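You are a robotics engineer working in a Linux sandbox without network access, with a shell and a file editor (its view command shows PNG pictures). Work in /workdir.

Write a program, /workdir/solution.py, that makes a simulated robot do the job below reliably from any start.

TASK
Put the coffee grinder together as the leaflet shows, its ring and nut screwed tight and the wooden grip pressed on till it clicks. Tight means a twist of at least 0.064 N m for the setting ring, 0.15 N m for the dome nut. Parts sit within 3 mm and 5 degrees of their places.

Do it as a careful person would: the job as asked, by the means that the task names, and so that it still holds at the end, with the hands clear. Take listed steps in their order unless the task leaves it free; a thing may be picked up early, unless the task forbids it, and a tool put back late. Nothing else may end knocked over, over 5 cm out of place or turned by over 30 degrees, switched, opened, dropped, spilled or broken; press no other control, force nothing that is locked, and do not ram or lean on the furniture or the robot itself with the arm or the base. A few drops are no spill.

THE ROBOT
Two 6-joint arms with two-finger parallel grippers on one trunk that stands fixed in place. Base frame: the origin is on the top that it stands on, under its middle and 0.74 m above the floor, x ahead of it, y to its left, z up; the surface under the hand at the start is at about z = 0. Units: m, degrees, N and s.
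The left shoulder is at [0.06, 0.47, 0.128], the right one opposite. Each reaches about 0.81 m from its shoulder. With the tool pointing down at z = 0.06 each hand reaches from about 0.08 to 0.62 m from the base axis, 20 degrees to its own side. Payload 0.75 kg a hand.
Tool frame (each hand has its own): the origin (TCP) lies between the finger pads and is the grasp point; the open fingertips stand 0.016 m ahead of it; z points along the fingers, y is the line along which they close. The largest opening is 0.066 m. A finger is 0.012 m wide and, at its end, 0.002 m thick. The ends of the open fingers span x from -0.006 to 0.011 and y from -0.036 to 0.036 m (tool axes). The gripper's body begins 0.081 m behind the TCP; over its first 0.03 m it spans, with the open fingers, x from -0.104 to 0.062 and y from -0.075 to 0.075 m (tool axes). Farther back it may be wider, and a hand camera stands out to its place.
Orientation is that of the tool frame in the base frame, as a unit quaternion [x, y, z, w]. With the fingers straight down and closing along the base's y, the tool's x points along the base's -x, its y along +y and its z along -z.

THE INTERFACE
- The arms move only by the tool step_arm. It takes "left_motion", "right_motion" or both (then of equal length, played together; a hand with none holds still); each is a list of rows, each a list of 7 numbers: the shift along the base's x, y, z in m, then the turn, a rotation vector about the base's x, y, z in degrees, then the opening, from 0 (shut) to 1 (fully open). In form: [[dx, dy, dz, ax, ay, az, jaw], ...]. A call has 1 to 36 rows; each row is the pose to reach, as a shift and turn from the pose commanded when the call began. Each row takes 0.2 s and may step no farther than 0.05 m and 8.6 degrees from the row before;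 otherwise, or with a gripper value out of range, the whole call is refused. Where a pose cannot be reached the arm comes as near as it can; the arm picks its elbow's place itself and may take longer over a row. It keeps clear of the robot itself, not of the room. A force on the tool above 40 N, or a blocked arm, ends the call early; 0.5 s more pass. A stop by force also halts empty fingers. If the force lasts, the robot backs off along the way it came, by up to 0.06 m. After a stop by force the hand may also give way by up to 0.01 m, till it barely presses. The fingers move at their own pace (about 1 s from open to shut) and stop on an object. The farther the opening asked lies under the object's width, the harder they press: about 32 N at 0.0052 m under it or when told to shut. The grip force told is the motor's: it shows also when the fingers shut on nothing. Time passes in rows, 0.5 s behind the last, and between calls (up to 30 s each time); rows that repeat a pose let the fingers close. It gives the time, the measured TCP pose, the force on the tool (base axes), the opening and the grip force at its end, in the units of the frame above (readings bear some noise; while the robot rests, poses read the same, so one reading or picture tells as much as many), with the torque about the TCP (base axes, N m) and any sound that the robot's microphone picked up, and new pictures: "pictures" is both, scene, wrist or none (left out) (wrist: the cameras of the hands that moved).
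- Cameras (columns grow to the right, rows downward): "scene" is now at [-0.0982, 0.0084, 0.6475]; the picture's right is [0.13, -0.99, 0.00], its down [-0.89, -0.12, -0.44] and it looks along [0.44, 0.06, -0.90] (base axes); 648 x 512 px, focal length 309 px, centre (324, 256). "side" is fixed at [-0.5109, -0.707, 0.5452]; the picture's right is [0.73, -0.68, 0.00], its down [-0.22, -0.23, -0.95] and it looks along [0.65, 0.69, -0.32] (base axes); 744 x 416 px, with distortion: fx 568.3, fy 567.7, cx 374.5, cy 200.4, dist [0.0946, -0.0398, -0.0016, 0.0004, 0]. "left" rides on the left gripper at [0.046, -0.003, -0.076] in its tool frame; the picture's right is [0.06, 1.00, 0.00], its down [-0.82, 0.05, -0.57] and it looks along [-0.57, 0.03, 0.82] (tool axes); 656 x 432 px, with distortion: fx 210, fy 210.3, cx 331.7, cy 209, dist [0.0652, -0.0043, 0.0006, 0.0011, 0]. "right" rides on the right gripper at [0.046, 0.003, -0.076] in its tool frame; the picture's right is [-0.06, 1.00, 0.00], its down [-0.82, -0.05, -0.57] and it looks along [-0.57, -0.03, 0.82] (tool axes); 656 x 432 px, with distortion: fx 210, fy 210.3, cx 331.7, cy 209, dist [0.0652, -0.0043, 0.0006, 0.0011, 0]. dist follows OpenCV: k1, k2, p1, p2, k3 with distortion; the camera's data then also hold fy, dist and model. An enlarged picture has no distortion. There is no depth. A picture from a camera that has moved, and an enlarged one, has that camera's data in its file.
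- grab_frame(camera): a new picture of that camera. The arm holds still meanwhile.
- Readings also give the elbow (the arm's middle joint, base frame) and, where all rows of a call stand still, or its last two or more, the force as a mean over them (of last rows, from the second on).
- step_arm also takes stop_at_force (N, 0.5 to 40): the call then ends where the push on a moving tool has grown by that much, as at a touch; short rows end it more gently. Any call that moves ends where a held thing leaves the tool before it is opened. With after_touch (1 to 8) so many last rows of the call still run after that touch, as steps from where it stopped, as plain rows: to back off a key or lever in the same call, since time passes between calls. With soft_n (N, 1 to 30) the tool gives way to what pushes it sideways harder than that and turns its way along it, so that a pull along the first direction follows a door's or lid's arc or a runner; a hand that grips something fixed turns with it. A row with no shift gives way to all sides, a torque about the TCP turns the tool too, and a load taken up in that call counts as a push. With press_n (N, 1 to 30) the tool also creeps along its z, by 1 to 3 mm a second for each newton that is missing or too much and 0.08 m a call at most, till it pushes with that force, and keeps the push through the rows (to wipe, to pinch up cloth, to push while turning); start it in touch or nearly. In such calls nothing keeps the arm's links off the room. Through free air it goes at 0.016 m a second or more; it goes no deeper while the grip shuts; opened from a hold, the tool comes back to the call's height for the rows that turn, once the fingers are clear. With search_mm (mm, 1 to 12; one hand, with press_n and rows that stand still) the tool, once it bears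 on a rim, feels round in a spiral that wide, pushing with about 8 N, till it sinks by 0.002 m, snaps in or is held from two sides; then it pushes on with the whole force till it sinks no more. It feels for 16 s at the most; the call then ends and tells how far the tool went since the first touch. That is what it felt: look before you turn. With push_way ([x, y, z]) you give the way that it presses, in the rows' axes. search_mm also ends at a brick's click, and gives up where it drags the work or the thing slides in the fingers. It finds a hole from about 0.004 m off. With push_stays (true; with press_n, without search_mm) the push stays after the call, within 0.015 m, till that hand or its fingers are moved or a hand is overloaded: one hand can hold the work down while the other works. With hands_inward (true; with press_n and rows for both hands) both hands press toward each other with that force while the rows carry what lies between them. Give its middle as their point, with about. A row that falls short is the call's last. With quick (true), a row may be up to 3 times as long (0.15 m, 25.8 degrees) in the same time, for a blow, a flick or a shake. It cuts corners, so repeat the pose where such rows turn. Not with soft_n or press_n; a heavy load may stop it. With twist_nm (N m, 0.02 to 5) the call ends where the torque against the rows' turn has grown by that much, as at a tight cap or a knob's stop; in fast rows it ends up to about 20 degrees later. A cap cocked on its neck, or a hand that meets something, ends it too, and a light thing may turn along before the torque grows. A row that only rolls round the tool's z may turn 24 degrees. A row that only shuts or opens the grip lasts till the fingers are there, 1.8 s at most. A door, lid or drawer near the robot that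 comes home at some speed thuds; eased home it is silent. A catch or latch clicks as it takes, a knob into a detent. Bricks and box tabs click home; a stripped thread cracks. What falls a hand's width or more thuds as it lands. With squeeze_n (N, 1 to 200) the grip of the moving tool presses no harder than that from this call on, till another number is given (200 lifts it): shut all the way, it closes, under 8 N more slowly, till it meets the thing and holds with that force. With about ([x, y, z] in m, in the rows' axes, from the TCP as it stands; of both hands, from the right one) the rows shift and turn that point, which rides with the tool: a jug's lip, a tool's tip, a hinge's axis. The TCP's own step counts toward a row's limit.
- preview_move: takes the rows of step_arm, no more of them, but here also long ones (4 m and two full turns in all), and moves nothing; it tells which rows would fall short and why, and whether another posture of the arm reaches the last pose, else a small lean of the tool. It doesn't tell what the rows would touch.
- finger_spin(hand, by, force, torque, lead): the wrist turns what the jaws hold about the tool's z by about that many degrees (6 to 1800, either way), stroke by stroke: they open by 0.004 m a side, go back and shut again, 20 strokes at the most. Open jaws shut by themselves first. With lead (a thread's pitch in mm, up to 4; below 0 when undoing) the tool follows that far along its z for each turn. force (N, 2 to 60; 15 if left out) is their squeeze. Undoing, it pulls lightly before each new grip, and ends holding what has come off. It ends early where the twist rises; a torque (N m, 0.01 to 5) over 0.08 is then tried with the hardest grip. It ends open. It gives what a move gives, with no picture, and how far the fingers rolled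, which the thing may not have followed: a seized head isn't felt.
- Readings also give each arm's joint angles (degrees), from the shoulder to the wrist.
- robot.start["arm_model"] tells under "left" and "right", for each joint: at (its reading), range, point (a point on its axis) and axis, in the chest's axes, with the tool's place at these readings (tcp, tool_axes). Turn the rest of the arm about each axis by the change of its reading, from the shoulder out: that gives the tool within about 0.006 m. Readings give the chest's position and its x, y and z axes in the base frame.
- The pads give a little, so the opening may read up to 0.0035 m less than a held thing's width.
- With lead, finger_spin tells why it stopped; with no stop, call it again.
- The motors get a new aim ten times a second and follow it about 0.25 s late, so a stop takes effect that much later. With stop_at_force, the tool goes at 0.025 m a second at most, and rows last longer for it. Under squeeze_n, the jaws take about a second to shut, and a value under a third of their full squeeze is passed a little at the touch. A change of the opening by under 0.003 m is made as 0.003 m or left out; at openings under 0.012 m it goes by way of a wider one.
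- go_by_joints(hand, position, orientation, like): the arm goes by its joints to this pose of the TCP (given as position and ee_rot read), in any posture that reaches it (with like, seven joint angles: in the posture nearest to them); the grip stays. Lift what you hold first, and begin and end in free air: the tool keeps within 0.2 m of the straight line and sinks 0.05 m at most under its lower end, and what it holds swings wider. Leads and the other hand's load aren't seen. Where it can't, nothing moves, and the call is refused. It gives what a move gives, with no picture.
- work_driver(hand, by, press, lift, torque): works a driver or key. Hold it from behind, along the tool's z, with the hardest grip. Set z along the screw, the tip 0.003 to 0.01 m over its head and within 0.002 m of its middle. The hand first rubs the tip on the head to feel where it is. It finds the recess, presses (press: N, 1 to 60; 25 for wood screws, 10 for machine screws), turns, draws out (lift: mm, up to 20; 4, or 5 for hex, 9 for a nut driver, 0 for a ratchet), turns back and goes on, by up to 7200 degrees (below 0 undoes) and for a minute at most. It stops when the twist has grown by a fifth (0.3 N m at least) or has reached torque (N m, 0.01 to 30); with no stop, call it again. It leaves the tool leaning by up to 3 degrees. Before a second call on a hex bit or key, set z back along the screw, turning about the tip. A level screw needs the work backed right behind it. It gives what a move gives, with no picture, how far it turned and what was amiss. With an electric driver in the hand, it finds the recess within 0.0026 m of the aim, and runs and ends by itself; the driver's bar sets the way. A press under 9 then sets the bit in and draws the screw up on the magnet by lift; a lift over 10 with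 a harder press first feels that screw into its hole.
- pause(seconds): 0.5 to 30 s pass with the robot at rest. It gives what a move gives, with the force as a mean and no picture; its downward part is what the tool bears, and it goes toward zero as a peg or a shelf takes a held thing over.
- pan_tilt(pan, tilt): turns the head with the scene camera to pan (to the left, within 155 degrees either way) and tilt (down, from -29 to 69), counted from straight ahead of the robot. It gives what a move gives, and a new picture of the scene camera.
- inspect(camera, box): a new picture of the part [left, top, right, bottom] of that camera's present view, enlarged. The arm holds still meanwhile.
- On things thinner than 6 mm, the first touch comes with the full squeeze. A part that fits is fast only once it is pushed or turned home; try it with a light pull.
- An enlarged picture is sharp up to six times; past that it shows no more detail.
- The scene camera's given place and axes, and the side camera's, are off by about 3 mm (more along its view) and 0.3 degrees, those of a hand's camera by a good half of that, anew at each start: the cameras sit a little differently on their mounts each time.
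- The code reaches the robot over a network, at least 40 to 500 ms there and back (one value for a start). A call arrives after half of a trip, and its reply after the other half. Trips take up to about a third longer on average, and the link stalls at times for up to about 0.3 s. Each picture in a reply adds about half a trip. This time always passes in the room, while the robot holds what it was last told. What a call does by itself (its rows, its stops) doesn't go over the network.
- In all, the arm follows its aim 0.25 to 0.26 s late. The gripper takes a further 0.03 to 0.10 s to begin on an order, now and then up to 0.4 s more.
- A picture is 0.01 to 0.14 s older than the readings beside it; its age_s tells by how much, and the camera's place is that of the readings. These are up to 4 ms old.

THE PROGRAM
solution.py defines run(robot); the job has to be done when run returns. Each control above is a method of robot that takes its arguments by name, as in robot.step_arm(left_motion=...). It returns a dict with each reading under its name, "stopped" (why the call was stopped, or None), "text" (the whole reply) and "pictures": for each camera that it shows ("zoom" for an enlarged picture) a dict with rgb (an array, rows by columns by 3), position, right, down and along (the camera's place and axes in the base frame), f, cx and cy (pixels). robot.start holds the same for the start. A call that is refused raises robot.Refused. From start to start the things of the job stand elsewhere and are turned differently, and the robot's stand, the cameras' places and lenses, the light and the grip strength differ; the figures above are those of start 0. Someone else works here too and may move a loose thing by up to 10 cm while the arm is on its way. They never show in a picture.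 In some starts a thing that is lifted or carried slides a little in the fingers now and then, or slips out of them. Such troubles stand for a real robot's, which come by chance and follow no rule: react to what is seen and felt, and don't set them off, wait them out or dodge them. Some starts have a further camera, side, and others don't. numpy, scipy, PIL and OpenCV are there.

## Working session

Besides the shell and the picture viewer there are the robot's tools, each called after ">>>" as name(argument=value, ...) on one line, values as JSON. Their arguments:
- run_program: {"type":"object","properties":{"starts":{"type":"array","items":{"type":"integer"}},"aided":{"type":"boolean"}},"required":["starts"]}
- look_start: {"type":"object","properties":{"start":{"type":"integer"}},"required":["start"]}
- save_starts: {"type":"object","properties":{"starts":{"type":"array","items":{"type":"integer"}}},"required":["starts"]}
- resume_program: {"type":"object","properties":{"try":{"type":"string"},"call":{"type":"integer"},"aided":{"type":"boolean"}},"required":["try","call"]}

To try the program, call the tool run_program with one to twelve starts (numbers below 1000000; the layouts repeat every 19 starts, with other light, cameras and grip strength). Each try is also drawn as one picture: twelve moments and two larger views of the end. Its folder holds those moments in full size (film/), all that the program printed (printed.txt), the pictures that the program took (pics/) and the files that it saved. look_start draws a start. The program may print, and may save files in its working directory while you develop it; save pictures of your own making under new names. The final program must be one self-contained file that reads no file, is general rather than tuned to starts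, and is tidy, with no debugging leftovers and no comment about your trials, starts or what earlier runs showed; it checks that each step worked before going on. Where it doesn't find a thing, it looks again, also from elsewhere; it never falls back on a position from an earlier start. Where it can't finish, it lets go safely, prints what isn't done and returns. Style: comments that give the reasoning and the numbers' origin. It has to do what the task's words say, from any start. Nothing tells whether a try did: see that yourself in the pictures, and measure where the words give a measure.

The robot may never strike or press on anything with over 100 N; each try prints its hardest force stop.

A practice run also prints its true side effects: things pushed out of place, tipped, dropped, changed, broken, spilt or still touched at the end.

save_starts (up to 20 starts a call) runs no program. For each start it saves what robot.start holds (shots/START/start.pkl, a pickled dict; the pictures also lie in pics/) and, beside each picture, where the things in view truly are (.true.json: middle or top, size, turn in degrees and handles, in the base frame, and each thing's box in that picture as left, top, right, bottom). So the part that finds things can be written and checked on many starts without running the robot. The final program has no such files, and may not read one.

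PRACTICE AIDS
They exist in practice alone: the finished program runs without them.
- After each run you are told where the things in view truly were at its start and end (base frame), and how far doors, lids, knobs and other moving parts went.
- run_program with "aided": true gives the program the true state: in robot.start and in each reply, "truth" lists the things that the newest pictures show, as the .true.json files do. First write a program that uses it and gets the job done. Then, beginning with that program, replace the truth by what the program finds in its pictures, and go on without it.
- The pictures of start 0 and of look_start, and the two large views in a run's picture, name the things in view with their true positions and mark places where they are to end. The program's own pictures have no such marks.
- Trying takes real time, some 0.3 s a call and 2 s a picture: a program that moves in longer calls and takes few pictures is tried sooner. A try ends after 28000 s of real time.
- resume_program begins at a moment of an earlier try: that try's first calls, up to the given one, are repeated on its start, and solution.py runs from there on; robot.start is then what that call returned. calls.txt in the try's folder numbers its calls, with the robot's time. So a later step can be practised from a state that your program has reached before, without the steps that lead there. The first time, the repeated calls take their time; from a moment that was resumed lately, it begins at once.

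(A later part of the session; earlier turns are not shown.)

>>> run_program(starts=[146,165,133,134,137,143,145,148,151,142,135,140], aided=true)

```text
start 146: the program ran to its end; ended at 1728 s after 972 calls; force stops 0; side effects: none; picture: runs/035_start146/film.png
truly, at the start (base frame, m): grinder body middle [0.327, 0.197, 0.049], turned 119.0 degrees; grounds drawer middle [0.107, 0.32, 0.02], turned 96.0 degrees; ring burr middle [0.118, 0.615, 0.012], turned -133.0 degrees; burr shaft middle [0.324, -0.034, 0.075], turned -97.0 degrees; spring middle [0.478, 0.202, 0.012], turned 36.0 degrees; copper hopper middle [0.343, 0.559, 0.03], turned 107.0 degrees; star washer middle [0.271, 0.028, 0.02], turned -97.0 degrees; spacer middle [0.101, 0.246, 0.007], turned -158.0 degrees; crank middle [0.467, 0.004, 0.013], turned -167.0 degrees; setting ring middle [0.272, 0.381, 0.007], turned -62.0 degrees; dome nut middle [0.299, -0.12, 0.01], turned -27.0 degrees; wooden grip middle [0.291, -0.174, 0.018], turned 72.0 degrees; grinder leaflet middle [0.553, 0.496, 0.133], turned -89.0 degrees; amber pane middle [0.285, -0.343, 0.046], turned -90.0 degrees; blue pane middle [0.37, -0.343, 0.046], turned -90.0 degrees; tulip pane middle [0.2, -0.343, 0.046], turned -90.0 degrees
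truly, at the end (base frame, m): grinder body middle [0.218, 0.15, 0.049], turned 99.0 degrees; grounds drawer middle [0.236, 0.153, 0.032], turned 99.0 degrees; ring burr middle [0.218, 0.149, 0.087], turned 99.0 degrees; burr shaft middle [0.218, 0.151, 0.121], turned 92.0 degrees; spring middle [0.218, 0.15, 0.11], turned -138.0 degrees; copper hopper middle [0.218, 0.151, 0.119], turned -81.0 degrees; star washer middle [0.218, 0.151, 0.154], turned -81.0 degrees; spacer middle [0.219, 0.151, 0.163], turned -76.0 degrees; crank middle [0.211, 0.193, 0.182], turned 100.0 degrees; setting ring middle [0.218, 0.151, 0.146], turned -106.0 degrees; dome nut middle [0.218, 0.152, 0.187], turned 100.0 degrees; wooden grip middle [0.204, 0.236, 0.195], turned -108.0 degrees; grinder leaflet middle [0.553, 0.496, 0.133], turned -89.0 degrees; tulip pane middle [0.2, -0.343, 0.046], turned -90.0 degrees; amber pane middle [0.285, -0.343, 0.046], turned -90.0 degrees
truly, parts that move: hall door handle turns from 0 (shut) to 40 (open) degrees: -0 at the start, -0 to -0 on the way, -0 at the end
Trouble: the ring burr has slipped out of the fingers.
Trouble: the wooden grip is not on its seat.
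calls 972 real 4248

start 165: the program ran to its end; ended at 1487 s after 715 calls; force stops 0; side effects: none; picture: runs/035_start165/film.png
truly, at the start (base frame, m): grinder body middle [0.327, 0.197, 0.049], turned 119.0 degrees; grounds drawer middle [0.107, 0.32, 0.02], turned 96.0 degrees; ring burr middle [0.118, 0.615, 0.012], turned -133.0 degrees; burr shaft middle [0.324, -0.034, 0.075], turned -97.0 degrees; spring middle [0.478, 0.202, 0.012], turned 36.0 degrees; copper hopper middle [0.343, 0.559, 0.03], turned 107.0 degrees; star washer middle [0.271, 0.028, 0.02], turned -97.0 degrees; spacer middle [0.101, 0.246, 0.007], turned -158.0 degrees; crank middle [0.467, 0.004, 0.013], turned -167.0 degrees; setting ring middle [0.272, 0.381, 0.007], turned -62.0 degrees; dome nut middle [0.299, -0.12, 0.01], turned -27.0 degrees; wooden grip middle [0.291, -0.174, 0.018], turned 72.0 degrees; amber pane middle [0.285, -0.343, 0.046], turned -90.0 degrees; blue pane middle [0.37, -0.343, 0.046], turned -90.0 degrees; tulip pane middle [0.2, -0.343, 0.046], turned -90.0 degrees; grinder leaflet middle [0.553, 0.496, 0.133], turned -89.0 degrees
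truly, at the end (base frame, m): grinder body middle [0.227, 0.153, 0.049], turned 99.0 degrees; grounds drawer middle [0.245, 0.155, 0.032], turned 99.0 degrees; ring burr middle [0.226, 0.155, 0.095], turned 100.0 degrees; burr shaft middle [0.324, -0.034, 0.075], turned -97.0 degrees; spring middle [0.478, 0.202, 0.012], turned 36.0 degrees; copper hopper middle [0.343, 0.559, 0.03], turned 107.0 degrees; star washer middle [0.271, 0.028, 0.02], turned -97.0 degrees; spacer middle [0.101, 0.246, 0.007], turned -158.0 degrees; crank middle [0.467, 0.004, 0.013], turned -167.0 degrees; setting ring middle [0.272, 0.381, 0.007], turned -62.0 degrees; dome nut middle [0.299, -0.12, 0.01], turned -27.0 degrees; wooden grip middle [0.291, -0.174, 0.018], turned 72.0 degrees; tulip pane middle [0.2, -0.343, 0.046], turned -90.0 degrees; blue pane middle [0.2, -0.257, 0.046], turned -90.0 degrees; amber pane middle [0.285, -0.343, 0.046], turned -90.0 degrees; leaf pane middle [0.285, -0.257, 0.046], turned -90.0 degrees
truly, parts that move: hall door handle turns from 0 (shut) to 40 (open) degrees: -0 at the start, -0 to -0 on the way, -0 at the end
Trouble: the ring burr is not on its seat.
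Trouble: the ring burr cannot be found.
Trouble: the ring burr cannot be found.
FAILED Missing('the ring burr cannot be found')
calls 715 real 2815

start 133: the program ran to its end; ended at 1524 s after 819 calls; force stops 0; side effects: none; picture: runs/035_start133/film.png
truly, at the start (base frame, m): grinder body middle [0.351, 0.108, 0.049], turned -63.0 degrees; grounds drawer middle [0.215, 0.287, 0.02], turned 30.0 degrees; ring burr middle [0.082, 0.331, 0.012], turned -63.0 degrees; burr shaft middle [0.332, -0.161, 0.075], turned -104.0 degrees; spring middle [0.458, -0.105, 0.012], turned 55.0 degrees; copper hopper middle [0.408, 0.33, 0.03], turned -23.0 degrees; star washer middle [0.287, -0.093, 0.02], turned -104.0 degrees; spacer middle [0.526, 0.054, 0.007], turned -111.0 degrees; crank middle [0.15, -0.034, 0.013], turned -118.0 degrees; setting ring middle [0.411, 0.229, 0.007], turned 106.0 degrees; dome nut middle [0.22, 0.182, 0.01], turned 87.0 degrees; wooden grip middle [0.179, 0.1, 0.018], turned 140.0 degrees; parts board middle [0.26, -0.118, 0.015], turned -104.0 degrees; grinder leaflet middle [0.593, 0.327, 0.133], turned -88.0 degrees; leaf pane middle [0.335, -0.407, 0.046], turned -90.0 degrees; amber pane middle [0.42, -0.407, 0.046], turned -90.0 degrees
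truly, at the end (base frame, m): grinder body middle [0.321, 0.069, 0.049], turned 171.0 degrees; grounds drawer middle [0.324, 0.087, 0.032], turned 171.0 degrees; ring burr middle [0.321, 0.069, 0.087], turned 171.0 degrees; burr shaft middle [0.32, 0.068, 0.121], turned 169.0 degrees; spring middle [0.32, 0.068, 0.11], turned -34.0 degrees; copper hopper middle [0.321, 0.068, 0.119], turned -9.0 degrees; star washer middle [0.321, 0.068, 0.154], turned 172.0 degrees; spacer middle [0.32, 0.068, 0.163], turned -93.0 degrees; crank middle [0.278, 0.074, 0.182], turned 172.0 degrees; setting ring middle [0.321, 0.068, 0.146], turned 119.0 degrees; dome nut middle [0.32, 0.068, 0.187], turned -53.0 degrees; wooden grip middle [0.235, 0.08, 0.196], turned 69.0 degrees; tulip pane middle [0.25, -0.493, 0.046], turned -90.0 degrees; amber pane middle [0.335, -0.493, 0.046], turned -90.0 degrees; blue pane middle [0.42, -0.493, 0.046], turned -90.0 degrees; blue pane middle [0.25, -0.407, 0.046], turned -90.0 degrees
truly, parts that move: hall door handle turns from 0 (shut) to 40 (open) degrees: -0 at the start, -0 to -0 on the way, -0 at the end
Trouble: the grinder body is not where it was.
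Trouble: the copper hopper has slipped out of the fingers.
Trouble: the setting ring has slipped out of the fingers.
calls 819 real 3628

start 134: the program ran to its end; ended at 2087 s after 1026 calls; force stops 0; side effects: none; picture: runs/035_start134/film.png
truly, at the start (base frame, m): grinder body middle [0.327, 0.189, 0.049], turned 117.0 degrees; grounds drawer middle [0.121, 0.075, 0.02], turned -103.0 degrees; ring burr middle [0.229, 0.522, 0.012], turned -5.0 degrees; burr shaft middle [0.422, -0.164, 0.075], turned -88.0 degrees; spring middle [0.492, -0.149, 0.012], turned 31.0 degrees; copper hopper middle [0.409, 0.399, 0.03], turned -21.0 degrees; star washer middle [0.36, -0.112, 0.02], turned -88.0 degrees; spacer middle [0.465, 0.231, 0.007], turned -154.0 degrees; crank middle [0.305, -0.219, 0.013], turned 11.0 degrees; setting ring middle [0.182, -0.012, 0.007], turned 6.0 degrees; dome nut middle [0.464, 0.005, 0.01], turned -117.0 degrees; wooden grip middle [0.432, 0.07, 0.018], turned 54.0 degrees; parts board middle [0.341, -0.142, 0.015], turned -88.0 degrees; leaf pane middle [0.335, -0.407, 0.046], turned -90.0 degrees; blue pane middle [0.25, -0.407, 0.046], turned -90.0 degrees; amber pane middle [0.42, -0.407, 0.046], turned -90.0 degrees
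truly, at the end (base frame, m): grinder body middle [0.301, 0.048, 0.049], turned 137.0 degrees; grounds drawer middle [0.314, 0.061, 0.032], turned 137.0 degrees; ring burr middle [0.301, 0.048, 0.087], turned -43.0 degrees; burr shaft middle [0.301, 0.048, 0.121], turned 130.0 degrees; spring middle [0.301, 0.048, 0.11], turned -66.0 degrees; copper hopper middle [0.301, 0.048, 0.119], turned -43.0 degrees; star washer middle [0.301, 0.048, 0.154], turned -87.0 degrees; spacer middle [0.301, 0.048, 0.163], turned 59.0 degrees; crank middle [0.27, 0.077, 0.182], turned 137.0 degrees; setting ring middle [0.301, 0.048, 0.146], turned 12.0 degrees; dome nut middle [0.301, 0.048, 0.187], turned 2.0 degrees; wooden grip middle [0.238, 0.106, 0.196], turned -82.0 degrees; tulip pane middle [0.25, -0.493, 0.046], turned -90.0 degrees; amber pane middle [0.335, -0.493, 0.046], turned -90.0 degrees; blue pane middle [0.42, -0.493, 0.046], turned -90.0 degrees; blue pane middle [0.25, -0.407, 0.046], turned -90.0 degrees
truly, parts that move: hall door handle turns from 0 (shut) to 40 (open) degrees: -0 at the start, -0 to -0 on the way, -0 at the end
Trouble: the grounds drawer has slipped out of the fingers.
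Trouble: the ring burr has slipped out of the fingers.
Trouble: the setting ring has slipped out of the fingers.
Trouble: the right hand cannot go straight there.
Trouble: the right hand cannot go straight there.
Trouble: the crank has slipped out of the fingers.
Trouble: the fingers missed the dome nut.
calls 1026 real 4545

start 137: the program ran to its end; ended at 1467 s after 807 calls; force stops 0; side effects: none; picture: runs/035_start137/film.png
truly, at the start (base frame, m): grinder body middle [0.366, 0.14, 0.049], turned -82.0 degrees; grounds drawer middle [0.238, 0.354, 0.02], turned 108.0 degrees; ring burr middle [0.234, 0.466, 0.012], turned 167.0 degrees; burr shaft middle [0.366, -0.239, 0.075], turned -115.0 degrees; spring middle [0.414, 0.034, 0.012], turned 124.0 degrees; copper hopper middle [0.415, 0.359, 0.03], turned -146.0 degrees; star washer middle [0.335, -0.164, 0.02], turned -115.0 degrees; spacer middle [0.221, 0.071, 0.007], turned 37.0 degrees; crank middle [0.214, 0.006, 0.013], turned -169.0 degrees; setting ring middle [0.191, 0.172, 0.007], turned 123.0 degrees; dome nut middle [0.474, 0.056, 0.01], turned -1.0 degrees; wooden grip middle [0.476, -0.05, 0.018], turned 4.0 degrees; parts board middle [0.304, -0.182, 0.015], turned -115.0 degrees; leaf pane middle [0.335, -0.407, 0.046], turned -90.0 degrees; blue pane middle [0.25, -0.407, 0.046], turned -90.0 degrees; amber pane middle [0.42, -0.407, 0.046], turned -90.0 degrees
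truly, at the end (base frame, m): grinder body middle [0.318, 0.111, 0.049], turned -22.0 degrees; grounds drawer middle [0.238, 0.354, 0.02], turned 108.0 degrees; ring burr middle [0.234, 0.466, 0.012], turned 167.0 degrees; burr shaft middle [0.366, -0.239, 0.075], turned -115.0 degrees; spring middle [0.414, 0.034, 0.012], turned 124.0 degrees; copper hopper middle [0.415, 0.359, 0.03], turned -146.0 degrees; star washer middle [0.335, -0.164, 0.02], turned -115.0 degrees; spacer middle [0.142, 0.016, 0.007], turned 126.0 degrees; crank middle [0.142, 0.098, 0.013], turned 150.0 degrees; setting ring middle [0.191, 0.172, 0.007], turned 123.0 degrees; dome nut middle [0.474, 0.056, 0.01], turned -1.0 degrees; wooden grip middle [0.476, -0.05, 0.018], turned 4.0 degrees; tulip pane middle [0.25, -0.493, 0.046], turned -90.0 degrees; grinder leaflet middle [0.603, 0.331, 0.133], turned -92.0 degrees; amber pane middle [0.335, -0.493, 0.046], turned -90.0 degrees; parts board middle [0.304, -0.182, 0.015], turned -115.0 degrees
Trouble: the body does not come to its work place.
Trouble: the body does not come to its work place.
Trouble: the body does not come to its work place.
Trouble: the body does not come to its work place.
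FAILED Trouble('the body does not come to its work place')
calls 807 real 2976

start 143: the program ran to its end; ended at 1437 s after 782 calls; force stops 0; side effects: none; picture: runs/035_start143/film.png
truly, at the start (base frame, m): grinder body middle [0.145, 0.236, 0.049], turned 68.0 degrees; grounds drawer middle [0.412, 0.136, 0.02], turned 128.0 degrees; ring burr middle [0.319, 0.561, 0.012], turned 0.0 degrees; burr shaft middle [0.394, -0.078, 0.075], turned -89.0 degrees; spring middle [0.373, 0.281, 0.012], turned -115.0 degrees; copper hopper middle [0.389, 0.404, 0.03], turned 145.0 degrees; star washer middle [0.333, -0.024, 0.02], turned -89.0 degrees; spacer middle [0.418, 0.035, 0.007], turned -163.0 degrees; crank middle [0.274, 0.075, 0.013], turned 118.0 degrees; setting ring middle [0.312, 0.253, 0.007], turned 175.0 degrees; dome nut middle [0.181, 0.11, 0.01], turned 19.0 degrees; wooden grip middle [0.267, -0.186, 0.018], turned -35.0 degrees; grinder leaflet middle [0.609, 0.44, 0.133], turned -90.0 degrees; amber pane middle [0.335, -0.393, 0.046], turned -90.0 degrees; tulip pane middle [0.25, -0.393, 0.046], turned -90.0 degrees; blue pane middle [0.42, -0.393, 0.046], turned -90.0 degrees
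truly, at the end (base frame, m): grinder body middle [0.214, 0.091, 0.049], turned 68.0 degrees; grounds drawer middle [0.23, 0.084, 0.032], turned 68.0 degrees; ring burr middle [0.214, 0.092, 0.087], turned -111.0 degrees; burr shaft middle [0.214, 0.092, 0.121], turned 60.0 degrees; spring middle [0.214, 0.093, 0.11], turned -56.0 degrees; copper hopper middle [0.214, 0.092, 0.119], turned 68.0 degrees; star washer middle [0.214, 0.092, 0.154], turned -67.0 degrees; spacer middle [0.215, 0.092, 0.163], turned -172.0 degrees; crank middle [0.232, 0.131, 0.182], turned 66.0 degrees; setting ring middle [0.214, 0.092, 0.146], turned 150.0 degrees; dome nut middle [0.215, 0.092, 0.187], turned 111.0 degrees; wooden grip middle [0.249, 0.17, 0.196], turned 178.0 degrees; tulip pane middle [0.25, -0.393, 0.046], turned -90.0 degrees; amber pane middle [0.335, -0.393, 0.046], turned -90.0 degrees; blue pane middle [0.42, -0.393, 0.046], turned -90.0 degrees
Trouble: the ring burr is not where it was.
calls 782 real 3487

start 145: the program ran to its end; ended at 1343 s after 693 calls; force stops 0; side effects: none; picture: runs/035_start145/film.png
truly, at the start (base frame, m): grinder body middle [0.201, 0.162, 0.049], turned -178.0 degrees; grounds drawer middle [0.259, 0.314, 0.02], turned -78.0 degrees; ring burr middle [0.122, 0.301, 0.012], turned 161.0 degrees; burr shaft middle [0.39, -0.246, 0.075], turned -112.0 degrees; spring middle [0.465, 0.072, 0.012], turned -82.0 degrees; copper hopper middle [0.275, 0.48, 0.03], turned 152.0 degrees; star washer middle [0.355, -0.172, 0.02], turned -112.0 degrees; spacer middle [0.347, 0.178, 0.007], turned 36.0 degrees; crank middle [0.228, -0.183, 0.029], turned 159.0 degrees; setting ring middle [0.528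, 0.098, 0.007], turned -164.0 degrees; dome nut middle [0.3, 0.03, 0.01], turned 135.0 degrees; wooden grip middle [0.424, 0.299, 0.018], turned 5.0 degrees; parts board middle [0.325, -0.193, 0.015], turned -112.0 degrees; leaf pane middle [0.335, -0.407, 0.046], turned -90.0 degrees; blue pane middle [0.25, -0.407, 0.046], turned -90.0 degrees; amber pane middle [0.42, -0.407, 0.046], turned -90.0 degrees
truly, at the end (base frame, m): grinder body middle [0.212, 0.131, 0.049], turned -178.0 degrees; grounds drawer middle [0.211, 0.149, 0.032], turned -178.0 degrees; ring burr middle [0.211, 0.131, 0.087], turned -177.0 degrees; burr shaft middle [0.212, 0.131, 0.121], turned 179.0 degrees; spring middle [0.212, 0.131, 0.11], turned -119.0 degrees; copper hopper middle [0.212, 0.131, 0.119], turned -178.0 degrees; star washer middle [0.212, 0.131, 0.154], turned -131.0 degrees; spacer middle [0.212, 0.131, 0.163], turned -9.0 degrees; crank middle [0.169, 0.13, 0.182], turned -178.0 degrees; setting ring middle [0.212, 0.131, 0.146], turned 4.0 degrees; dome nut middle [0.211, 0.131, 0.187], turned -88.0 degrees; wooden grip middle [0.126, 0.128, 0.196], turned 58.0 degrees; tulip pane middle [0.25, -0.493, 0.046], turned -90.0 degrees; amber pane middle [0.335, -0.493, 0.046], turned -90.0 degrees; blue pane middle [0.42, -0.493, 0.046], turned -90.0 degrees; blue pane middle [0.25, -0.407, 0.046], turned -90.0 degrees
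truly, parts that move: hall door handle turns from 0 (shut) to 40 (open) degrees: -0 at the start, -0 to -0 on the way, -0 at the end
calls 693 real 3423

start 148: the program ran to its end; ended at 1611 s after 779 calls; force stops 0; side effects: none; picture: runs/035_start148/film.png
truly, at the start (base frame, m): grinder body middle [0.195, 0.21, 0.049], turned 178.0 degrees; grounds drawer middle [0.342, 0.472, 0.02], turned -93.0 degrees; ring burr middle [0.195, 0.342, 0.012], turned -95.0 degrees; burr shaft middle [0.294, -0.197, 0.075], turned -111.0 degrees; spring middle [0.157, 0.073, 0.012], turned 178.0 degrees; copper hopper middle [0.336, 0.251, 0.03], turned 118.0 degrees; star washer middle [0.257, -0.125, 0.02], turned -111.0 degrees; spacer middle [0.42, 0.082, 0.007], turned 174.0 degrees; crank middle [0.132, -0.065, 0.02], turned 144.0 degrees; setting ring middle [0.232, 0.096, 0.007], turned -78.0 degrees; dome nut middle [0.222, -0.006, 0.01], turned -102.0 degrees; wooden grip middle [0.339, 0.024, 0.018], turned 32.0 degrees; grinder leaflet middle [0.536, 0.345, 0.133], turned -91.0 degrees; parts board middle [0.228, -0.146, 0.015], turned -111.0 degrees; amber pane middle [0.37, -0.357, 0.046], turned -90.0 degrees; leaf pane middle [0.285, -0.357, 0.046], turned -90.0 degrees
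truly, at the end (base frame, m): grinder body middle [0.218, 0.071, 0.049], turned 179.0 degrees; grounds drawer middle [0.219, 0.09, 0.032], turned 179.0 degrees; ring burr middle [0.218, 0.071, 0.087], turned 179.0 degrees; burr shaft middle [0.218, 0.071, 0.121], turned 172.0 degrees; spring middle [0.218, 0.071, 0.11], turned -114.0 degrees; copper hopper middle [0.218, 0.071, 0.119], turned -1.0 degrees; star washer middle [0.218, 0.071, 0.154], turned -90.0 degrees; spacer middle [0.218, 0.071, 0.163], turned -84.0 degrees; crank middle [0.175, 0.072, 0.182], turned 178.0 degrees; setting ring middle [0.218, 0.071, 0.146], turned -148.0 degrees; dome nut middle [0.217, 0.071, 0.187], turned 133.0 degrees; wooden grip middle [0.132, 0.073, 0.195], turned -5.0 degrees; tulip pane middle [0.2, -0.443, 0.046], turned -90.0 degrees; amber pane middle [0.285, -0.443, 0.046], turned -90.0 degrees; blue pane middle [0.37, -0.443, 0.046], turned -90.0 degrees; pane rack middle [0.285, -0.4, 0.01], turned -90.0 degrees
Trouble: the copper hopper has slipped out of the fingers.
calls 779 real 3801

start 151: the program ran to its end; ended at 1338 s after 683 calls; force stops 0; side effects: none; picture: runs/035_start151/film.png
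truly, at the start (base frame, m): grinder body middle [0.314, 0.076, 0.049], turned 34.0 degrees; grounds drawer middle [0.039, 0.228, 0.02], turned 49.0 degrees; ring burr middle [0.305, 0.225, 0.012], turned -68.0 degrees; burr shaft middle [0.338, -0.29, 0.075], turned -119.0 degrees; spring middle [0.401, -0.069, 0.012], turned 59.0 degrees; copper hopper middle [0.34, 0.394, 0.03], turned -168.0 degrees; star washer middle [0.312, -0.212, 0.02], turned -119.0 degrees; spacer middle [0.454, -0.052, 0.007], turned -15.0 degrees; crank middle [0.259, -0.159, 0.021], turned -138.0 degrees; setting ring middle [0.187, 0.231, 0.007], turned -118.0 degrees; dome nut middle [0.121, -0.085, 0.01], turned -70.0 degrees; wooden grip middle [0.158, 0.024, 0.018], turned -140.0 degrees; parts board middle [0.28, -0.229, 0.015], turned -119.0 degrees; grinder leaflet middle [0.547, 0.26, 0.133], turned -90.0 degrees; leaf pane middle [0.285, -0.457, 0.046], turned -90.0 degrees; amber pane middle [0.37, -0.457, 0.046], turned -90.0 degrees
truly, at the end (base frame, m): grinder body middle [0.3, 0.049, 0.049], turned -147.0 degrees; grounds drawer middle [0.29, 0.065, 0.032], turned -147.0 degrees; ring burr middle [0.299, 0.049, 0.087], turned -148.0 degrees; burr shaft middle [0.299, 0.049, 0.121], turned -155.0 degrees; spring middle [0.3, 0.049, 0.11], turned 5.0 degrees; copper hopper middle [0.299, 0.049, 0.119], turned 33.0 degrees; star washer middle [0.299, 0.049, 0.154], turned -103.0 degrees; spacer middle [0.299, 0.049, 0.163], turned -4.0 degrees; crank middle [0.263, 0.026, 0.182], turned -148.0 degrees; setting ring middle [0.299, 0.049, 0.146], turned -122.0 degrees; dome nut middle [0.298, 0.048, 0.187], turned -103.0 degrees; wooden grip middle [0.226, 0.003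, 0.195], turned 102.0 degrees; tulip pane middle [0.2, -0.543, 0.046], turned -90.0 degrees; amber pane middle [0.285, -0.543, 0.046], turned -90.0 degrees; blue pane middle [0.37, -0.543, 0.046], turned -90.0 degrees; blue pane middle [0.2, -0.457, 0.046], turned -90.0 degrees
truly, parts that move: hall door handle turns from 0 (shut) to 40 (open) degrees: -0 at the start, -0 to -0 on the way, -0 at the end
calls 683 real 3176

start 142: the program ran to its end; ended at 1199 s after 660 calls; force stops 0; side effects: none; picture: runs/035_start142/film.png
truly, at the start (base frame, m): grinder body middle [0.319, 0.083, 0.049], turned -84.0 degrees; grounds drawer middle [0.235, 0.255, 0.02], turned 89.0 degrees; ring burr middle [0.157, 0.339, 0.012], turned 128.0 degrees; burr shaft middle [0.429, -0.164, 0.075], turned -85.0 degrees; spring middle [0.423, -0.014, 0.012], turned 125.0 degrees; copper hopper middle [0.425, 0.223, 0.03], turned -98.0 degrees; star washer middle [0.365, -0.114, 0.02], turned -85.0 degrees; spacer middle [0.376, -0.278, 0.007], turned -4.0 degrees; crank middle [0.186, -0.018, 0.013], turned -172.0 degrees; setting ring middle [0.503, 0.007, 0.007], turned 44.0 degrees; dome nut middle [0.333, -0.284, 0.01], turned -7.0 degrees; wooden grip middle [0.28, -0.026, 0.018], turned 52.0 degrees; parts board middle [0.348, -0.145, 0.015], turned -85.0 degrees; leaf pane middle [0.335, -0.407, 0.046], turned -90.0 degrees; blue pane middle [0.25, -0.407, 0.046], turned -90.0 degrees; amber pane middle [0.42, -0.407, 0.046], turned -90.0 degrees
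truly, at the end (base frame, m): grinder body middle [0.339, 0.09, 0.049], turned -145.0 degrees; grounds drawer middle [0.328, 0.105, 0.032], turned -145.0 degrees; ring burr middle [0.339, 0.09, 0.087], turned 34.0 degrees; burr shaft middle [0.339, 0.09, 0.121], turned -151.0 degrees; spring middle [0.339, 0.09, 0.11], turned 43.0 degrees; copper hopper middle [0.339, 0.09, 0.119], turned 35.0 degrees; star washer middle [0.339, 0.09, 0.154], turned -55.0 degrees; spacer middle [0.339, 0.09, 0.163], turned 75.0 degrees; crank middle [0.305, 0.065, 0.182], turned -145.0 degrees; setting ring middle [0.339, 0.09, 0.146], turned 51.0 degrees; dome nut middle [0.339, 0.089, 0.187], turned -55.0 degrees; wooden grip middle [0.269, 0.04, 0.196], turned -36.0 degrees; tulip pane middle [0.25, -0.493, 0.046], turned -90.0 degrees; amber pane middle [0.335, -0.493, 0.046], turned -90.0 degrees; blue pane middle [0.42, -0.493, 0.046], turned -90.0 degrees; blue pane middle [0.25, -0.407, 0.046], turned -90.0 degrees
truly, parts that move: hall door handle turns from 0 (shut) to 40 (open) degrees: -0 at the start, -0 to -0 on the way, -0 at the end
calls 660 real 3144

start 135: the program ran to its end; ended at 1273 s after 671 calls; force stops 0; side effects: none; picture: runs/035_start135/film.png
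truly, at the start (base frame, m): grinder body middle [0.285, 0.039, 0.049], turned -51.0 degrees; grounds drawer middle [0.173, 0.339, 0.02], turned 84.0 degrees; ring burr middle [0.135, 0.228, 0.012], turned -114.0 degrees; burr shaft middle [0.34, -0.168, 0.075], turned -92.0 degrees; spring middle [0.117, -0.134, 0.012], turned 17.0 degrees; copper hopper middle [0.317, 0.341, 0.03], turned -46.0 degrees; star washer middle [0.283, -0.111, 0.02], turned -92.0 degrees; spacer middle [0.402, 0.051, 0.007], turned -140.0 degrees; crank middle [0.464, -0.191, 0.013], turned 113.0 degrees; setting ring middle [0.055, -0.103, 0.007], turned -17.0 degrees; dome nut middle [0.352, -0.26, 0.01], turned 24.0 degrees; wooden grip middle [0.134, -0.015, 0.018], turned 153.0 degrees; amber pane middle [0.37, -0.457, 0.046], turned -90.0 degrees; blue pane middle [0.37, -0.543, 0.046], turned -90.0 degrees; window leaflet middle [0.559, -0.49, 0.133], turned -90.0 degrees; leaf pane middle [0.285, -0.457, 0.046], turned -90.0 degrees
truly, at the end (base frame, m): grinder body middle [0.272, 0.054, 0.049], turned -152.0 degrees; grounds drawer middle [0.264, 0.071, 0.032], turned -152.0 degrees; ring burr middle [0.272, 0.055, 0.087], turned -151.0 degrees; burr shaft middle [0.272, 0.054, 0.121], turned -157.0 degrees; spring middle [0.272, 0.054, 0.11], turned -148.0 degrees; copper hopper middle [0.272, 0.054, 0.119], turned 28.0 degrees; star washer middle [0.272, 0.054, 0.154], turned -106.0 degrees; spacer middle [0.272, 0.054, 0.163], turned -69.0 degrees; crank middle [0.235, 0.033, 0.182], turned -151.0 degrees; setting ring middle [0.272, 0.054, 0.146], turned -75.0 degrees; dome nut middle [0.272, 0.053, 0.187], turned -106.0 degrees; wooden grip middle [0.198,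 0.012, 0.196], turned -45.0 degrees; tulip pane middle [0.2, -0.543, 0.046], turned -90.0 degrees; amber pane middle [0.285, -0.543, 0.046], turned -90.0 degrees; blue pane middle [0.37, -0.543, 0.046], turned -90.0 degrees; blue pane middle [0.2, -0.457, 0.046], turned -90.0 degrees
truly, parts that move: hall door handle turns from 0 (shut) to 40 (open) degrees: -0 at the start, -0 to -0 on the way, -0 at the end
calls 671 real 3183

start 140: the program ran to its end; ended at 1476 s after 711 calls; force stops 0; side effects: none; picture: runs/035_start140/film.png
truly, at the start (base frame, m): grinder body middle [0.264, 0.134, 0.049], turned -19.0 degrees; grounds drawer middle [0.191, 0.281, 0.02], turned -105.0 degrees; ring burr middle [0.223, 0.455, 0.012], turned -177.0 degrees; burr shaft middle [0.496, -0.16, 0.075], turned -127.0 degrees; spring middle [0.283, 0.017, 0.012], turned 116.0 degrees; copper hopper middle [0.422, 0.289, 0.03], turned -32.0 degrees; star washer middle [0.481, -0.08, 0.02], turned -127.0 degrees; spacer middle [0.384, 0.068, 0.007], turned 165.0 degrees; crank middle [0.391, -0.117, 0.021], turned 66.0 degrees; setting ring middle [0.392, 0.186, 0.007], turned -143.0 degrees; dome nut middle [0.087, 0.062, 0.01], turned 144.0 degrees; wooden grip middle [0.402, -0.311, 0.018], turned -150.0 degrees; parts board middle [0.447, -0.092, 0.015], turned -127.0 degrees; grinder leaflet middle [0.609, 0.34, 0.133], turned -90.0 degrees; leaf pane middle [0.335, -0.407, 0.046], turned -90.0 degrees; amber pane middle [0.42, -0.407, 0.046], turned -90.0 degrees
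truly, at the end (base frame, m): grinder body middle [0.213, 0.132, 0.049], turned 2.0 degrees; grounds drawer middle [0.213, 0.114, 0.032], turned 2.0 degrees; ring burr middle [0.213, 0.132, 0.087], turned -178.0 degrees; burr shaft middle [0.213, 0.133, 0.121], turned 1.0 degrees; spring middle [0.214, 0.133, 0.11], turned 161.0 degrees; copper hopper middle [0.213, 0.133, 0.119], turned -178.0 degrees; star washer middle [0.213, 0.133, 0.154], turned -134.0 degrees; spacer middle [0.214, 0.133, 0.163], turned 143.0 degrees; crank middle [0.256, 0.134, 0.182], turned 2.0 degrees; setting ring middle [0.213, 0.133, 0.146], turned -156.0 degrees; dome nut middle [0.214, 0.133, 0.187], turned 92.0 degrees; wooden grip middle [0.3, 0.136, 0.195], turned 33.0 degrees; tulip pane middle [0.25, -0.493, 0.046], turned -90.0 degrees; amber pane middle [0.335, -0.493, 0.046], turned -90.0 degrees; blue pane middle [0.42, -0.493, 0.046], turned -90.0 degrees; blue pane middle [0.25, -0.407, 0.046], turned -90.0 degrees
truly, parts that move: hall door handle turns from 0 (shut) to 40 (open) degrees: -0 at the start, -0 to -0 on the way, -0 at the end
calls 711 real 3691
```

```bash
cd /workdir/runs; awk 'index($0,"===== ring burr in"){f=1} f' 035_start165/log.txt | grep -v "\-- lower" | head -75 | cut -c1-150; cat ../dev/src/78_room.py | sed -n 30,200p
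```

```text
[142|244] ===== ring burr in
[142|244] -- put_on ring burr
[142|244] -- close_on left hand ring burr
[142|244]    grasp lean -15 facing 47
[144|254]   move l n=28 at [114.8 616.6  60. ] miss [1.1 3.2 1.4] [ 0.3 -0.4  0.1] F [1.3, 3.1, 0.1] w 61.8
[145|254]   fit left ring burr 0.71 chi 2 sd 1.8 d [0.9 1.9 0.3] [-0.  -0.1  0.3] f0145_2_l_burr.jpg
[146|256]   move l n=2 at [113.9 612.4  37.8] miss [-0. -2.  1.] [-0.2 -0.   0.1] F [0.6, -2.9, -0.7] w 61.8
[147|256]   fit left ring burr 0.71 chi 0 sd 0.3 d [-0.  -0.  -0.2] [-0. -0.  0.] f0147_3_l_burr.jpg
[148|259]   move l n=2 at [113.6 613.6  20.2] miss [-0.2 -0.9 -0.6] [-0.2  0.1 -0.3] F [-0.2, -1.3, -1.6] w 61.8
[149|260]   move l n=1 at [114.5 615.5  19.3] miss [0.7 0.9 0.6] [ 0.4 -0.2 -0.1] F [0.2, -0.1, -0.2] w 61.8
[150|262] ring burr: believed [113.8 614.6   0.3] yaw 46.2 lean 0.1 | true(150) [118. 615.   0.] yaw -133.0 tilt 0 top 0.024
[150|262] -- lift_clear left hand
[150|262]    width 45.5
[151|264]   move l n=4 at [114.4 616.8  50.6] miss [-0.2  1.2 -0.6] [ 0.2 -0.2 -0.2] F [0.2, -0.9, -3.4] w 45.5
[152|264]   fit left ring burr 0.78 chi 0 sd 1.4 d [ 0.1 -0.1 -0.1] [-0.1 -0.  -0. ] f0152_4_l_burr.jpg
[154|273]   move l n=27 at [222.  129.2 128.9] miss [-1.7 -0.  -4. ] [0.5 0.3 0.3] F [1.9, -1.6, -1.2] w 45.5
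[155|273]   fit left ring burr 0.82 chi 0 sd 1.1 d [-0.  -0.1 -0.1] [ 0.2 -0.1  0.1] f0155_5_l_burr.jpg
[156|273]   fit left grinder body 0.89 chi 3 sd 0.4 d [-0.1 -0.5  0.1] [-0.1  0.   0.1] f0156_6_l_body.jpg
[157|276]   move l n=1 at [218.5 149.  125.3] miss [-2.   0.6  0.7] [-0.  -0.2  0.1] F [0.5, -1.1, -2.3] w 45.5
[158|278]   move l n=2 at [220.6 149.4 111.6] miss [ 0.1  1.  -0. ] [ 0.1  0.1 -0. ] F [-1.2, 0.7, -2.4] w 45.5
[159|280]   move l n=1 at [220.9 148.6 112.9] miss [0.4 0.2 1.3] [-0.   0.1  0.1] F [-2.2, 3.8, -3.1] w 45.5
[160|282]   move l n=1 at [221.3 147.4 108.3] miss [ 0.8 -1.   0.4] [-0.  -0.1  0.1] F [1.7, -3.1, -1.1] w 45.5
[161|283]   move l n=1 at [220.3 149.8 105.1] miss [-0.2  1.4  2.1] [0.3 0.  0.1] F [-2.5, 3.7, 0.6] w 45.5
[162|285]   move l n=2 at [220.1 150.9 103. ] miss [-0.3  2.5  5. ] [0.4 0.1 0.3] F [-2.0, 3.1, 10.9] w 45.5
[162|285]    lowered to 9.4
[163|289]   move l n=13 at [220.4 148.4 104.2] miss [-1.7 -0.3  4.2] [ 0.1 -0.  -0.1] F [-3.7, 4.3, -0.2] w 45.5
[164|291]   move l n=1 at [220.6 149.2 103. ] miss [0.1 0.8 3.7] [0.1 0.  0. ] F [-2.5, 5.9, 3.0] w 45.5
[165|293]   move l n=2 at [220.5 149.6 101.4] miss [0.  1.2 7.1] [0.1 0.1 0.1] F [-2.3, 3.5, 10.4] w 45.5
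[165|293]    lowered to 7.7
[166|297]   move l n=13 at [220.6 148.6 101.5] miss [-2.5 -0.2  3.1] [ 0.1  0.3 -0.2] F [-3.1, 1.8, 2.2] w 45.5
[167|298]   move l n=1 at [220.6 148.4  99.9] miss [0.  0.  3.5] [ 0.1 -0.  -0.1] F [-1.1, 0.6, 8.1] w 45.5
[167|298]    lowered to 6.3
[168|298]   fit left ring burr 0.38 chi 5 sd 1.1 d [ 0.3 -2.3 -1.8] [ 0.7  0.5 -1.1] f0168_7_l_burr.jpg
[169|298]   fit left ring burr 0.47 chi 1 sd 2.9 d [ 0.3  0.1 -2.4] [-4.5  0.6 -1. ] f0169_8_l_burr.jpg
[170|302]   move l n=2 at [221.7 145.8 105. ] miss [ 0.9 -0.5 -0.7] [0.2 0.  0. ] F [-1.2, 2.0, -3.3] w 45.5
[171|302]   fit left ring burr 0.52 chi 0 sd 1.1 d [ 0.1 -0.  -0.6] [-0.6  0.   0.5] f0171_9_l_burr.jpg
[172|302]   fit left grinder body 0.90 chi 1 sd 0.6 d [0.2 0.  0.3] [0.  0.  0.1] f0172_0_l_body.jpg
[173|305]   move l n=1 at [221.  145.5 105.3] miss [ 0.  -0.4  0.2] [ 0.3  0.2 -0.1] F [1.4, -0.4, -2.8] w 45.5
[174|307]   move l n=1 at [221.  144.3 103. ] miss [ 0.  -1.5  2.7] [-0.2  0.  -0.1] F [-2.0, -0.8, 2.9] w 45.5
[175|308]   move l n=2 at [220.9 144.9  99.8] miss [-0.1 -1.   4.5] [-0.2 -0.1 -0. ] F [-0.6, 1.3, 4.7] w 45.5
[176|310]   move l n=2 at [220.9 145.2  97.3] miss [-0.1 -0.6  7. ] [-0.5 -0.2 -0. ] F [0.0, -2.4, 9.6] w 45.5
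[176|310]    lowered to 6.8
[177|314]   move l n=13 at [221.  145.5  97.3] miss [-1.6 -0.6  3.1] [-0.2 -0.1 -0.2] F [-1.8, -0.7, 3.7] w 45.5
[178|316]   move l n=1 at [221.  145.5  97.2] miss [ 0.  -0.4  5. ] [-0.3  0.  -0.1] F [-0.8, 1.5, 2.6] w 45.5
[179|318]   move l n=2 at [221.1 145.5  93.8] miss [ 0.  -0.3  6.6] [-0.6 -0.  -0.5] F [-1.5, 2.0, 6.0] w 45.5
[179|318]    lowered to 3.3
[180|322]   move l n=13 at [221.  146.1  93.3] miss [-2.6 -0.3  2.5] [ 0.1  0.4 -1.1] F [-2.5, -0.6, 2.4] w 45.3
[181|324]   move l n=1 at [221.3 145.6  92.4] miss [ 0.3 -0.3  4.1] [ 0.   0.3 -0.7] F [-2.5, 2.4, 7.2] w 45.3
[181|324]    lowered to 1.9
[182|324]   fit left ring burr 0.20 chi 4 sd 1.1 d [-0.   0.6  2.4] [ 0.5 -0.4  1.3] f0182_1_l_burr.jpg
[183|324]   fit left ring burr 0.36 chi 7 sd 2.8 d [ 0.7 -4.  -8.4] [9.2 0.8 0.7] f0183_2_l_burr.jpg
[183|324] ring burr: believed [220.9 149.4  76.7] yaw -81.8 lean 0.3 | true(183) [227. 152.  74.] yaw 101.0 tilt 24 top 0.122
[185|328]   move l n=2 at [221.1 144.8 114.5] miss [ 0.7 -0.1  1.9] [ 0.1 -0.1  0. ] F [-0.1, 0.0, -0.5] w 55.4
[186|328]   fit left ring burr 0.20 chi 0 sd 0.7 d [ 0.1 -0.   0.4] [ 0.   0.3 -1. ] f0186_3_l_burr.jpg
[187|328]   fit scene ring burr 0.23 chi 2 sd 0.8 d [ 0.4 -0.9  0.1] [-0.2  0.1  0.3] f0187_4_s_burr.jpg
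[187|328] -- back_off
[189|337]   move l n=23 at [232.7 666.2 304.6] miss [-3.2 -3.   6.1] [ 0.7 -0.8  0.1] F [-1.0, -0.6, 1.1] w 55.4
[189|337] -- survey
[192|338]   fit scene grinder body 0.75 chi 0 sd 1.0 d [ 0.3 -0.4  0.3] [-0.  -0.1 -0.1] f0192_5_s_body.jpg
[193|338]   fit scene parts board 0.82 chi 0 sd 1.0 d [0.  0.1 0.3] [ 0.  0. -0.] f0193_6_s_board.jpg
[194|338]   fit scene copper hopper 0.80 chi 0 sd 0.9 d [-0.  0.  0.] [-0.   0.1  0.1] f0194_7_s_hopper.jpg
[195|338]   fit scene burr shaft 0.85 chi 0 sd 0.9 d [-0.1  0.1 -0.1] [0.  0.1 0.2] f0195_8_s_shaft.jpg
[196|338]   fit scene star washer 0.69 chi 0 sd 0.9 d [-0. -0.  0.] [-0.  -0.  -0.1] f0196_9_s_washer.jpg
[197|338]   fit scene crank 0.88 chi 0 sd 1.0 d [-0. -0. -0.] [ 0. -0. -0.] f0197_0_s_crank.jpg
[198|338]   fit scene wooden grip 0.94 chi 0 sd 0.9 d [-0.1 -0.  -0.3] [-0.  -0.3 -0.5] f0198_1_s_grip.jpg
[199|338]   fit scene dome nut 0.88 chi 0 sd 0.9 d [ 0. -0. -0.] [-0. -0.  0.] f0199_2_s_nut.jpg
[200|338]   fit scene setting ring 0.86 chi 0 sd 0.9 d [-0.  -0.1 -0. ] [-0.  -0.4 -0.7] f0200_3_s_ring.jpg
[201|338]   fit scene spacer 0.91 chi 0 sd 1.0 d [-0.  0. -0.] [0. 0. 0.] f0201_4_s_spacer.jpg
[202|338]   fit scene spring 0.84 chi 0 sd 0.9 d [ 0.   0.1 -0.1] [-0.   0.4  0.7] f0202_5_s_spring.jpg
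[214|338] -- look_closely
[214|338]    place [221. 149.  89.] {ring burr}
[215|366]   move l n=18 at [195.  191.7 158.9] miss [-1.5 -0.2  0.2] [ 0.1  0.  -0.2] F [-1.0, -2.9, 1.8] w 66.0
[216|366] -- look_closely
[216|366]    place [ 14. 811.  23.] {ring burr}
[218|376]   move l n=31 at [ 98.9 761.5 160.8] miss [ 0.3 -0.5 -2.1] [-0.2 -0.2  0.1] F [0.8, 1.1, 0.3] w 66.0
    near = norm(flat, axis=1) - rods[:, 3] < KEEP_OUT + margin + 0.015 * (owners == CRANK)  # the hand lies across the crank
    return (set(owners[swept]) | set(owners[run & (rods[:, 2] > 0.009)]) - {DRAWER}
            | set(owners[near]) - {DRAWER, BURR, BOARD, None})


def best_drag(cell, end, without):
    """The cost, the arm and the grasp on the body's rim for sliding it to a pose."""
    path, options = slide(cell.frame_of(BODY), end, 7), [(np.inf, None, None)]
    for arm, side, facing, lean in itertools.product(cell.arms, (1, -1), BODY.facings, rad([0, 15, -15])):
        grasp = hand_at(BODY.hold * (1, side, 1), facing, lean)
        frames = [each @ grasp for each in path]
        if all(arm.reaches(each) for each in frames) and np.abs(np.diff([arm.joints_for(each) for each in frames], axis=0)).max() < 1:
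            frames += [shifted(frames[0], UP * 0.05), shifted(frames[-1], UP * 0.04)]
            options.append((burden(cell, arm, frames, BODY.width + SPARE, (BODY, *without)) + abs(lean) * 3, arm, grasp))
    return min(options, key=lambda option: option[0])


def work_places(cell):
    """Poses for the body, each with a rough cost and the parts that would have to make way, the cheapest first."""
    start, things = cell.frame_of(BODY), footprints(cell)
    del things[BODY]
    things = np.concatenate([[thing] * len(rods) for thing, rods in things.items()]), np.concatenate(list(things.values()))
    ends = [pose((x, y, start[2, 3]), rz(yaw_of(start) + turn)) for x in np.arange(0.215, 0.36, 0.02)
            for y in np.arange(-0.11, 0.2, 0.02) for turn in rad(np.arange(-160, 181, 20))]
    options = []
    for end in [start] + ends:
        margin = 0 if end is start else 0.006  # a drag ends a little off
        near, far = sorted(norm((end[:3, 3] - arm.shoulder)[:2]) + margin for arm in cell.arms)
        if near < 0.505 and far < 0.7 and end[0, 3] > 0.195:  # the nearer hand has to stand upright over the nut
            blockers = in_the_way(things, start, end, margin)
            if not blockers & {None, BOARD, SHAFT, WASHER}:
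                step = gap(start, end)
                cost = 1.5 * (end is not start) + norm(step[:3]) / 0.15 + abs(step[5]) / 2 + 2 * len(blockers)
                options.append((cost + max(near - 0.48, 0) / 0.03 + max(far - 0.58, 0) / 0.03, end, blockers))
    return sorted(options, key=lambda option: option[0])


def plan_work_place(cell):
    """The pose for the body that makes the least work. Gives it, the parts that have to make way,
    and the arm and grasp to drag the body (no arm if it may stay)."""
    start, least, best, tried = cell.frame_of(BODY), np.inf, None, 0
    too_far = {arm: norm((cell.frame_of(DRAWER)[:3, 3] - arm.shoulder)[:2]) > 0.62 for arm in cell.arms}  # it would have to change hands
    for cost, end, blockers in work_places(cell):
        if cost + 0.7 >= least or (best and tried > 25):
            break
        with cell.supposing(BODY, end):
            run = drawer_run(cell)['in']
            cost += min(lean / 2 + burden(cell, arm, [each @ grasp for each in run], WIDEST, (DRAWER, *blockers)) + 2 * too_far[arm]
                        for (lean, _, grasp), arm in itertools.product(grasps(DRAWER), cell.arms) if lean < 2)
        drag = (0, None, None) if np.allclose(end, start) or cost >= least else best_drag(cell, end, blockers)
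        if cost + drag[0] < least:
            tried += 1
            with cell.supposing(BODY, end):
                cost += drag[0] + 2 * (DRAWER not in blockers and not best_way(cell, DRAWER, drawer_run(cell), blockers))
                if cost < least and best_way(cell, SHAFT, {yaw: [end @ pose(UP * up, rz(yaw)) for up in (0.054, 0.12)] for yaw in SHAFT.yaws}, blockers):
                    least, best = cost, (end, blockers, *drag[1:])
    if not best:
        raise Trouble('there is no room for the work')
    return best


def drag_body(cell, arm, grasp, end):
    """Slides the body by its rim, since it is too heavy to lift. It may turn in the fingers, so it
    is looked at after each leg."""
    close_on(cell, arm, BODY, grasp, grasp)
    step = gap(cell.frame_of(BODY), end)
    for frame in slide(cell.frame_of(BODY), end, int(max(norm(step[:3]) / 0.06, abs(step[5]) / rad(40))) + 2)[1:]:
        arm.line(frame @ inv(cell.belief.values[BODY]), speed=0.05, free=False)
        if not see_load(cell, arm) or norm(gap(cell.frame_of(BODY), frame) * [1, 1, 1, 0, 0, 0.06]) > 0.025:
            break
    else:
        # Friction holds it back by some millimetres, so the last aim lies as far beyond.
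        lag = gap(cell.frame_of(BODY), end) * [1, 1, 0, 0, 0, 1]
        arm.line(nudged(end, lag) @ inv(cell.belief.values[BODY]), speed=0.05, free=False)
    arm.line(arm.tool(), free=False)
    let_go(cell, arm, None, BODY.height + 0.035)
    frame = cell.frame_of(BODY)
    cell.note(BODY, pose(frame[:3, 3] * [1, 1, 0], rz(yaw_of(frame))), spread([4, 4, 0.3], [0.1, 0.1, 4]))
    if not cell.look(arm, BODY, least=0.6):
        cell.lose(BODY)
        raise Trouble('the body is not where it was slid to')


def make_room(cell):
    for _ in range(12):
        end, blockers, arm, grasp = plan_work_place(cell)
        if blockers:
            part = min(blockers, key=PARTS.index)
            with cell.supposing(BODY, end):
                goals = drawer_run(cell) if part is DRAWER else {yaw: [end @ pose(UP * up, rz(yaw)) for up in (part.seat, 0.2)] for yaw in part.yaws}
            move_aside(cell, part, goals, [end @ pose((0, -0.1, 0))] + slide(cell.frame_of(BODY), end, 6))
        elif arm:
            drag_body(cell, arm, grasp, end)
        else:
            return
    raise Trouble('the body does not come to its work place')
```

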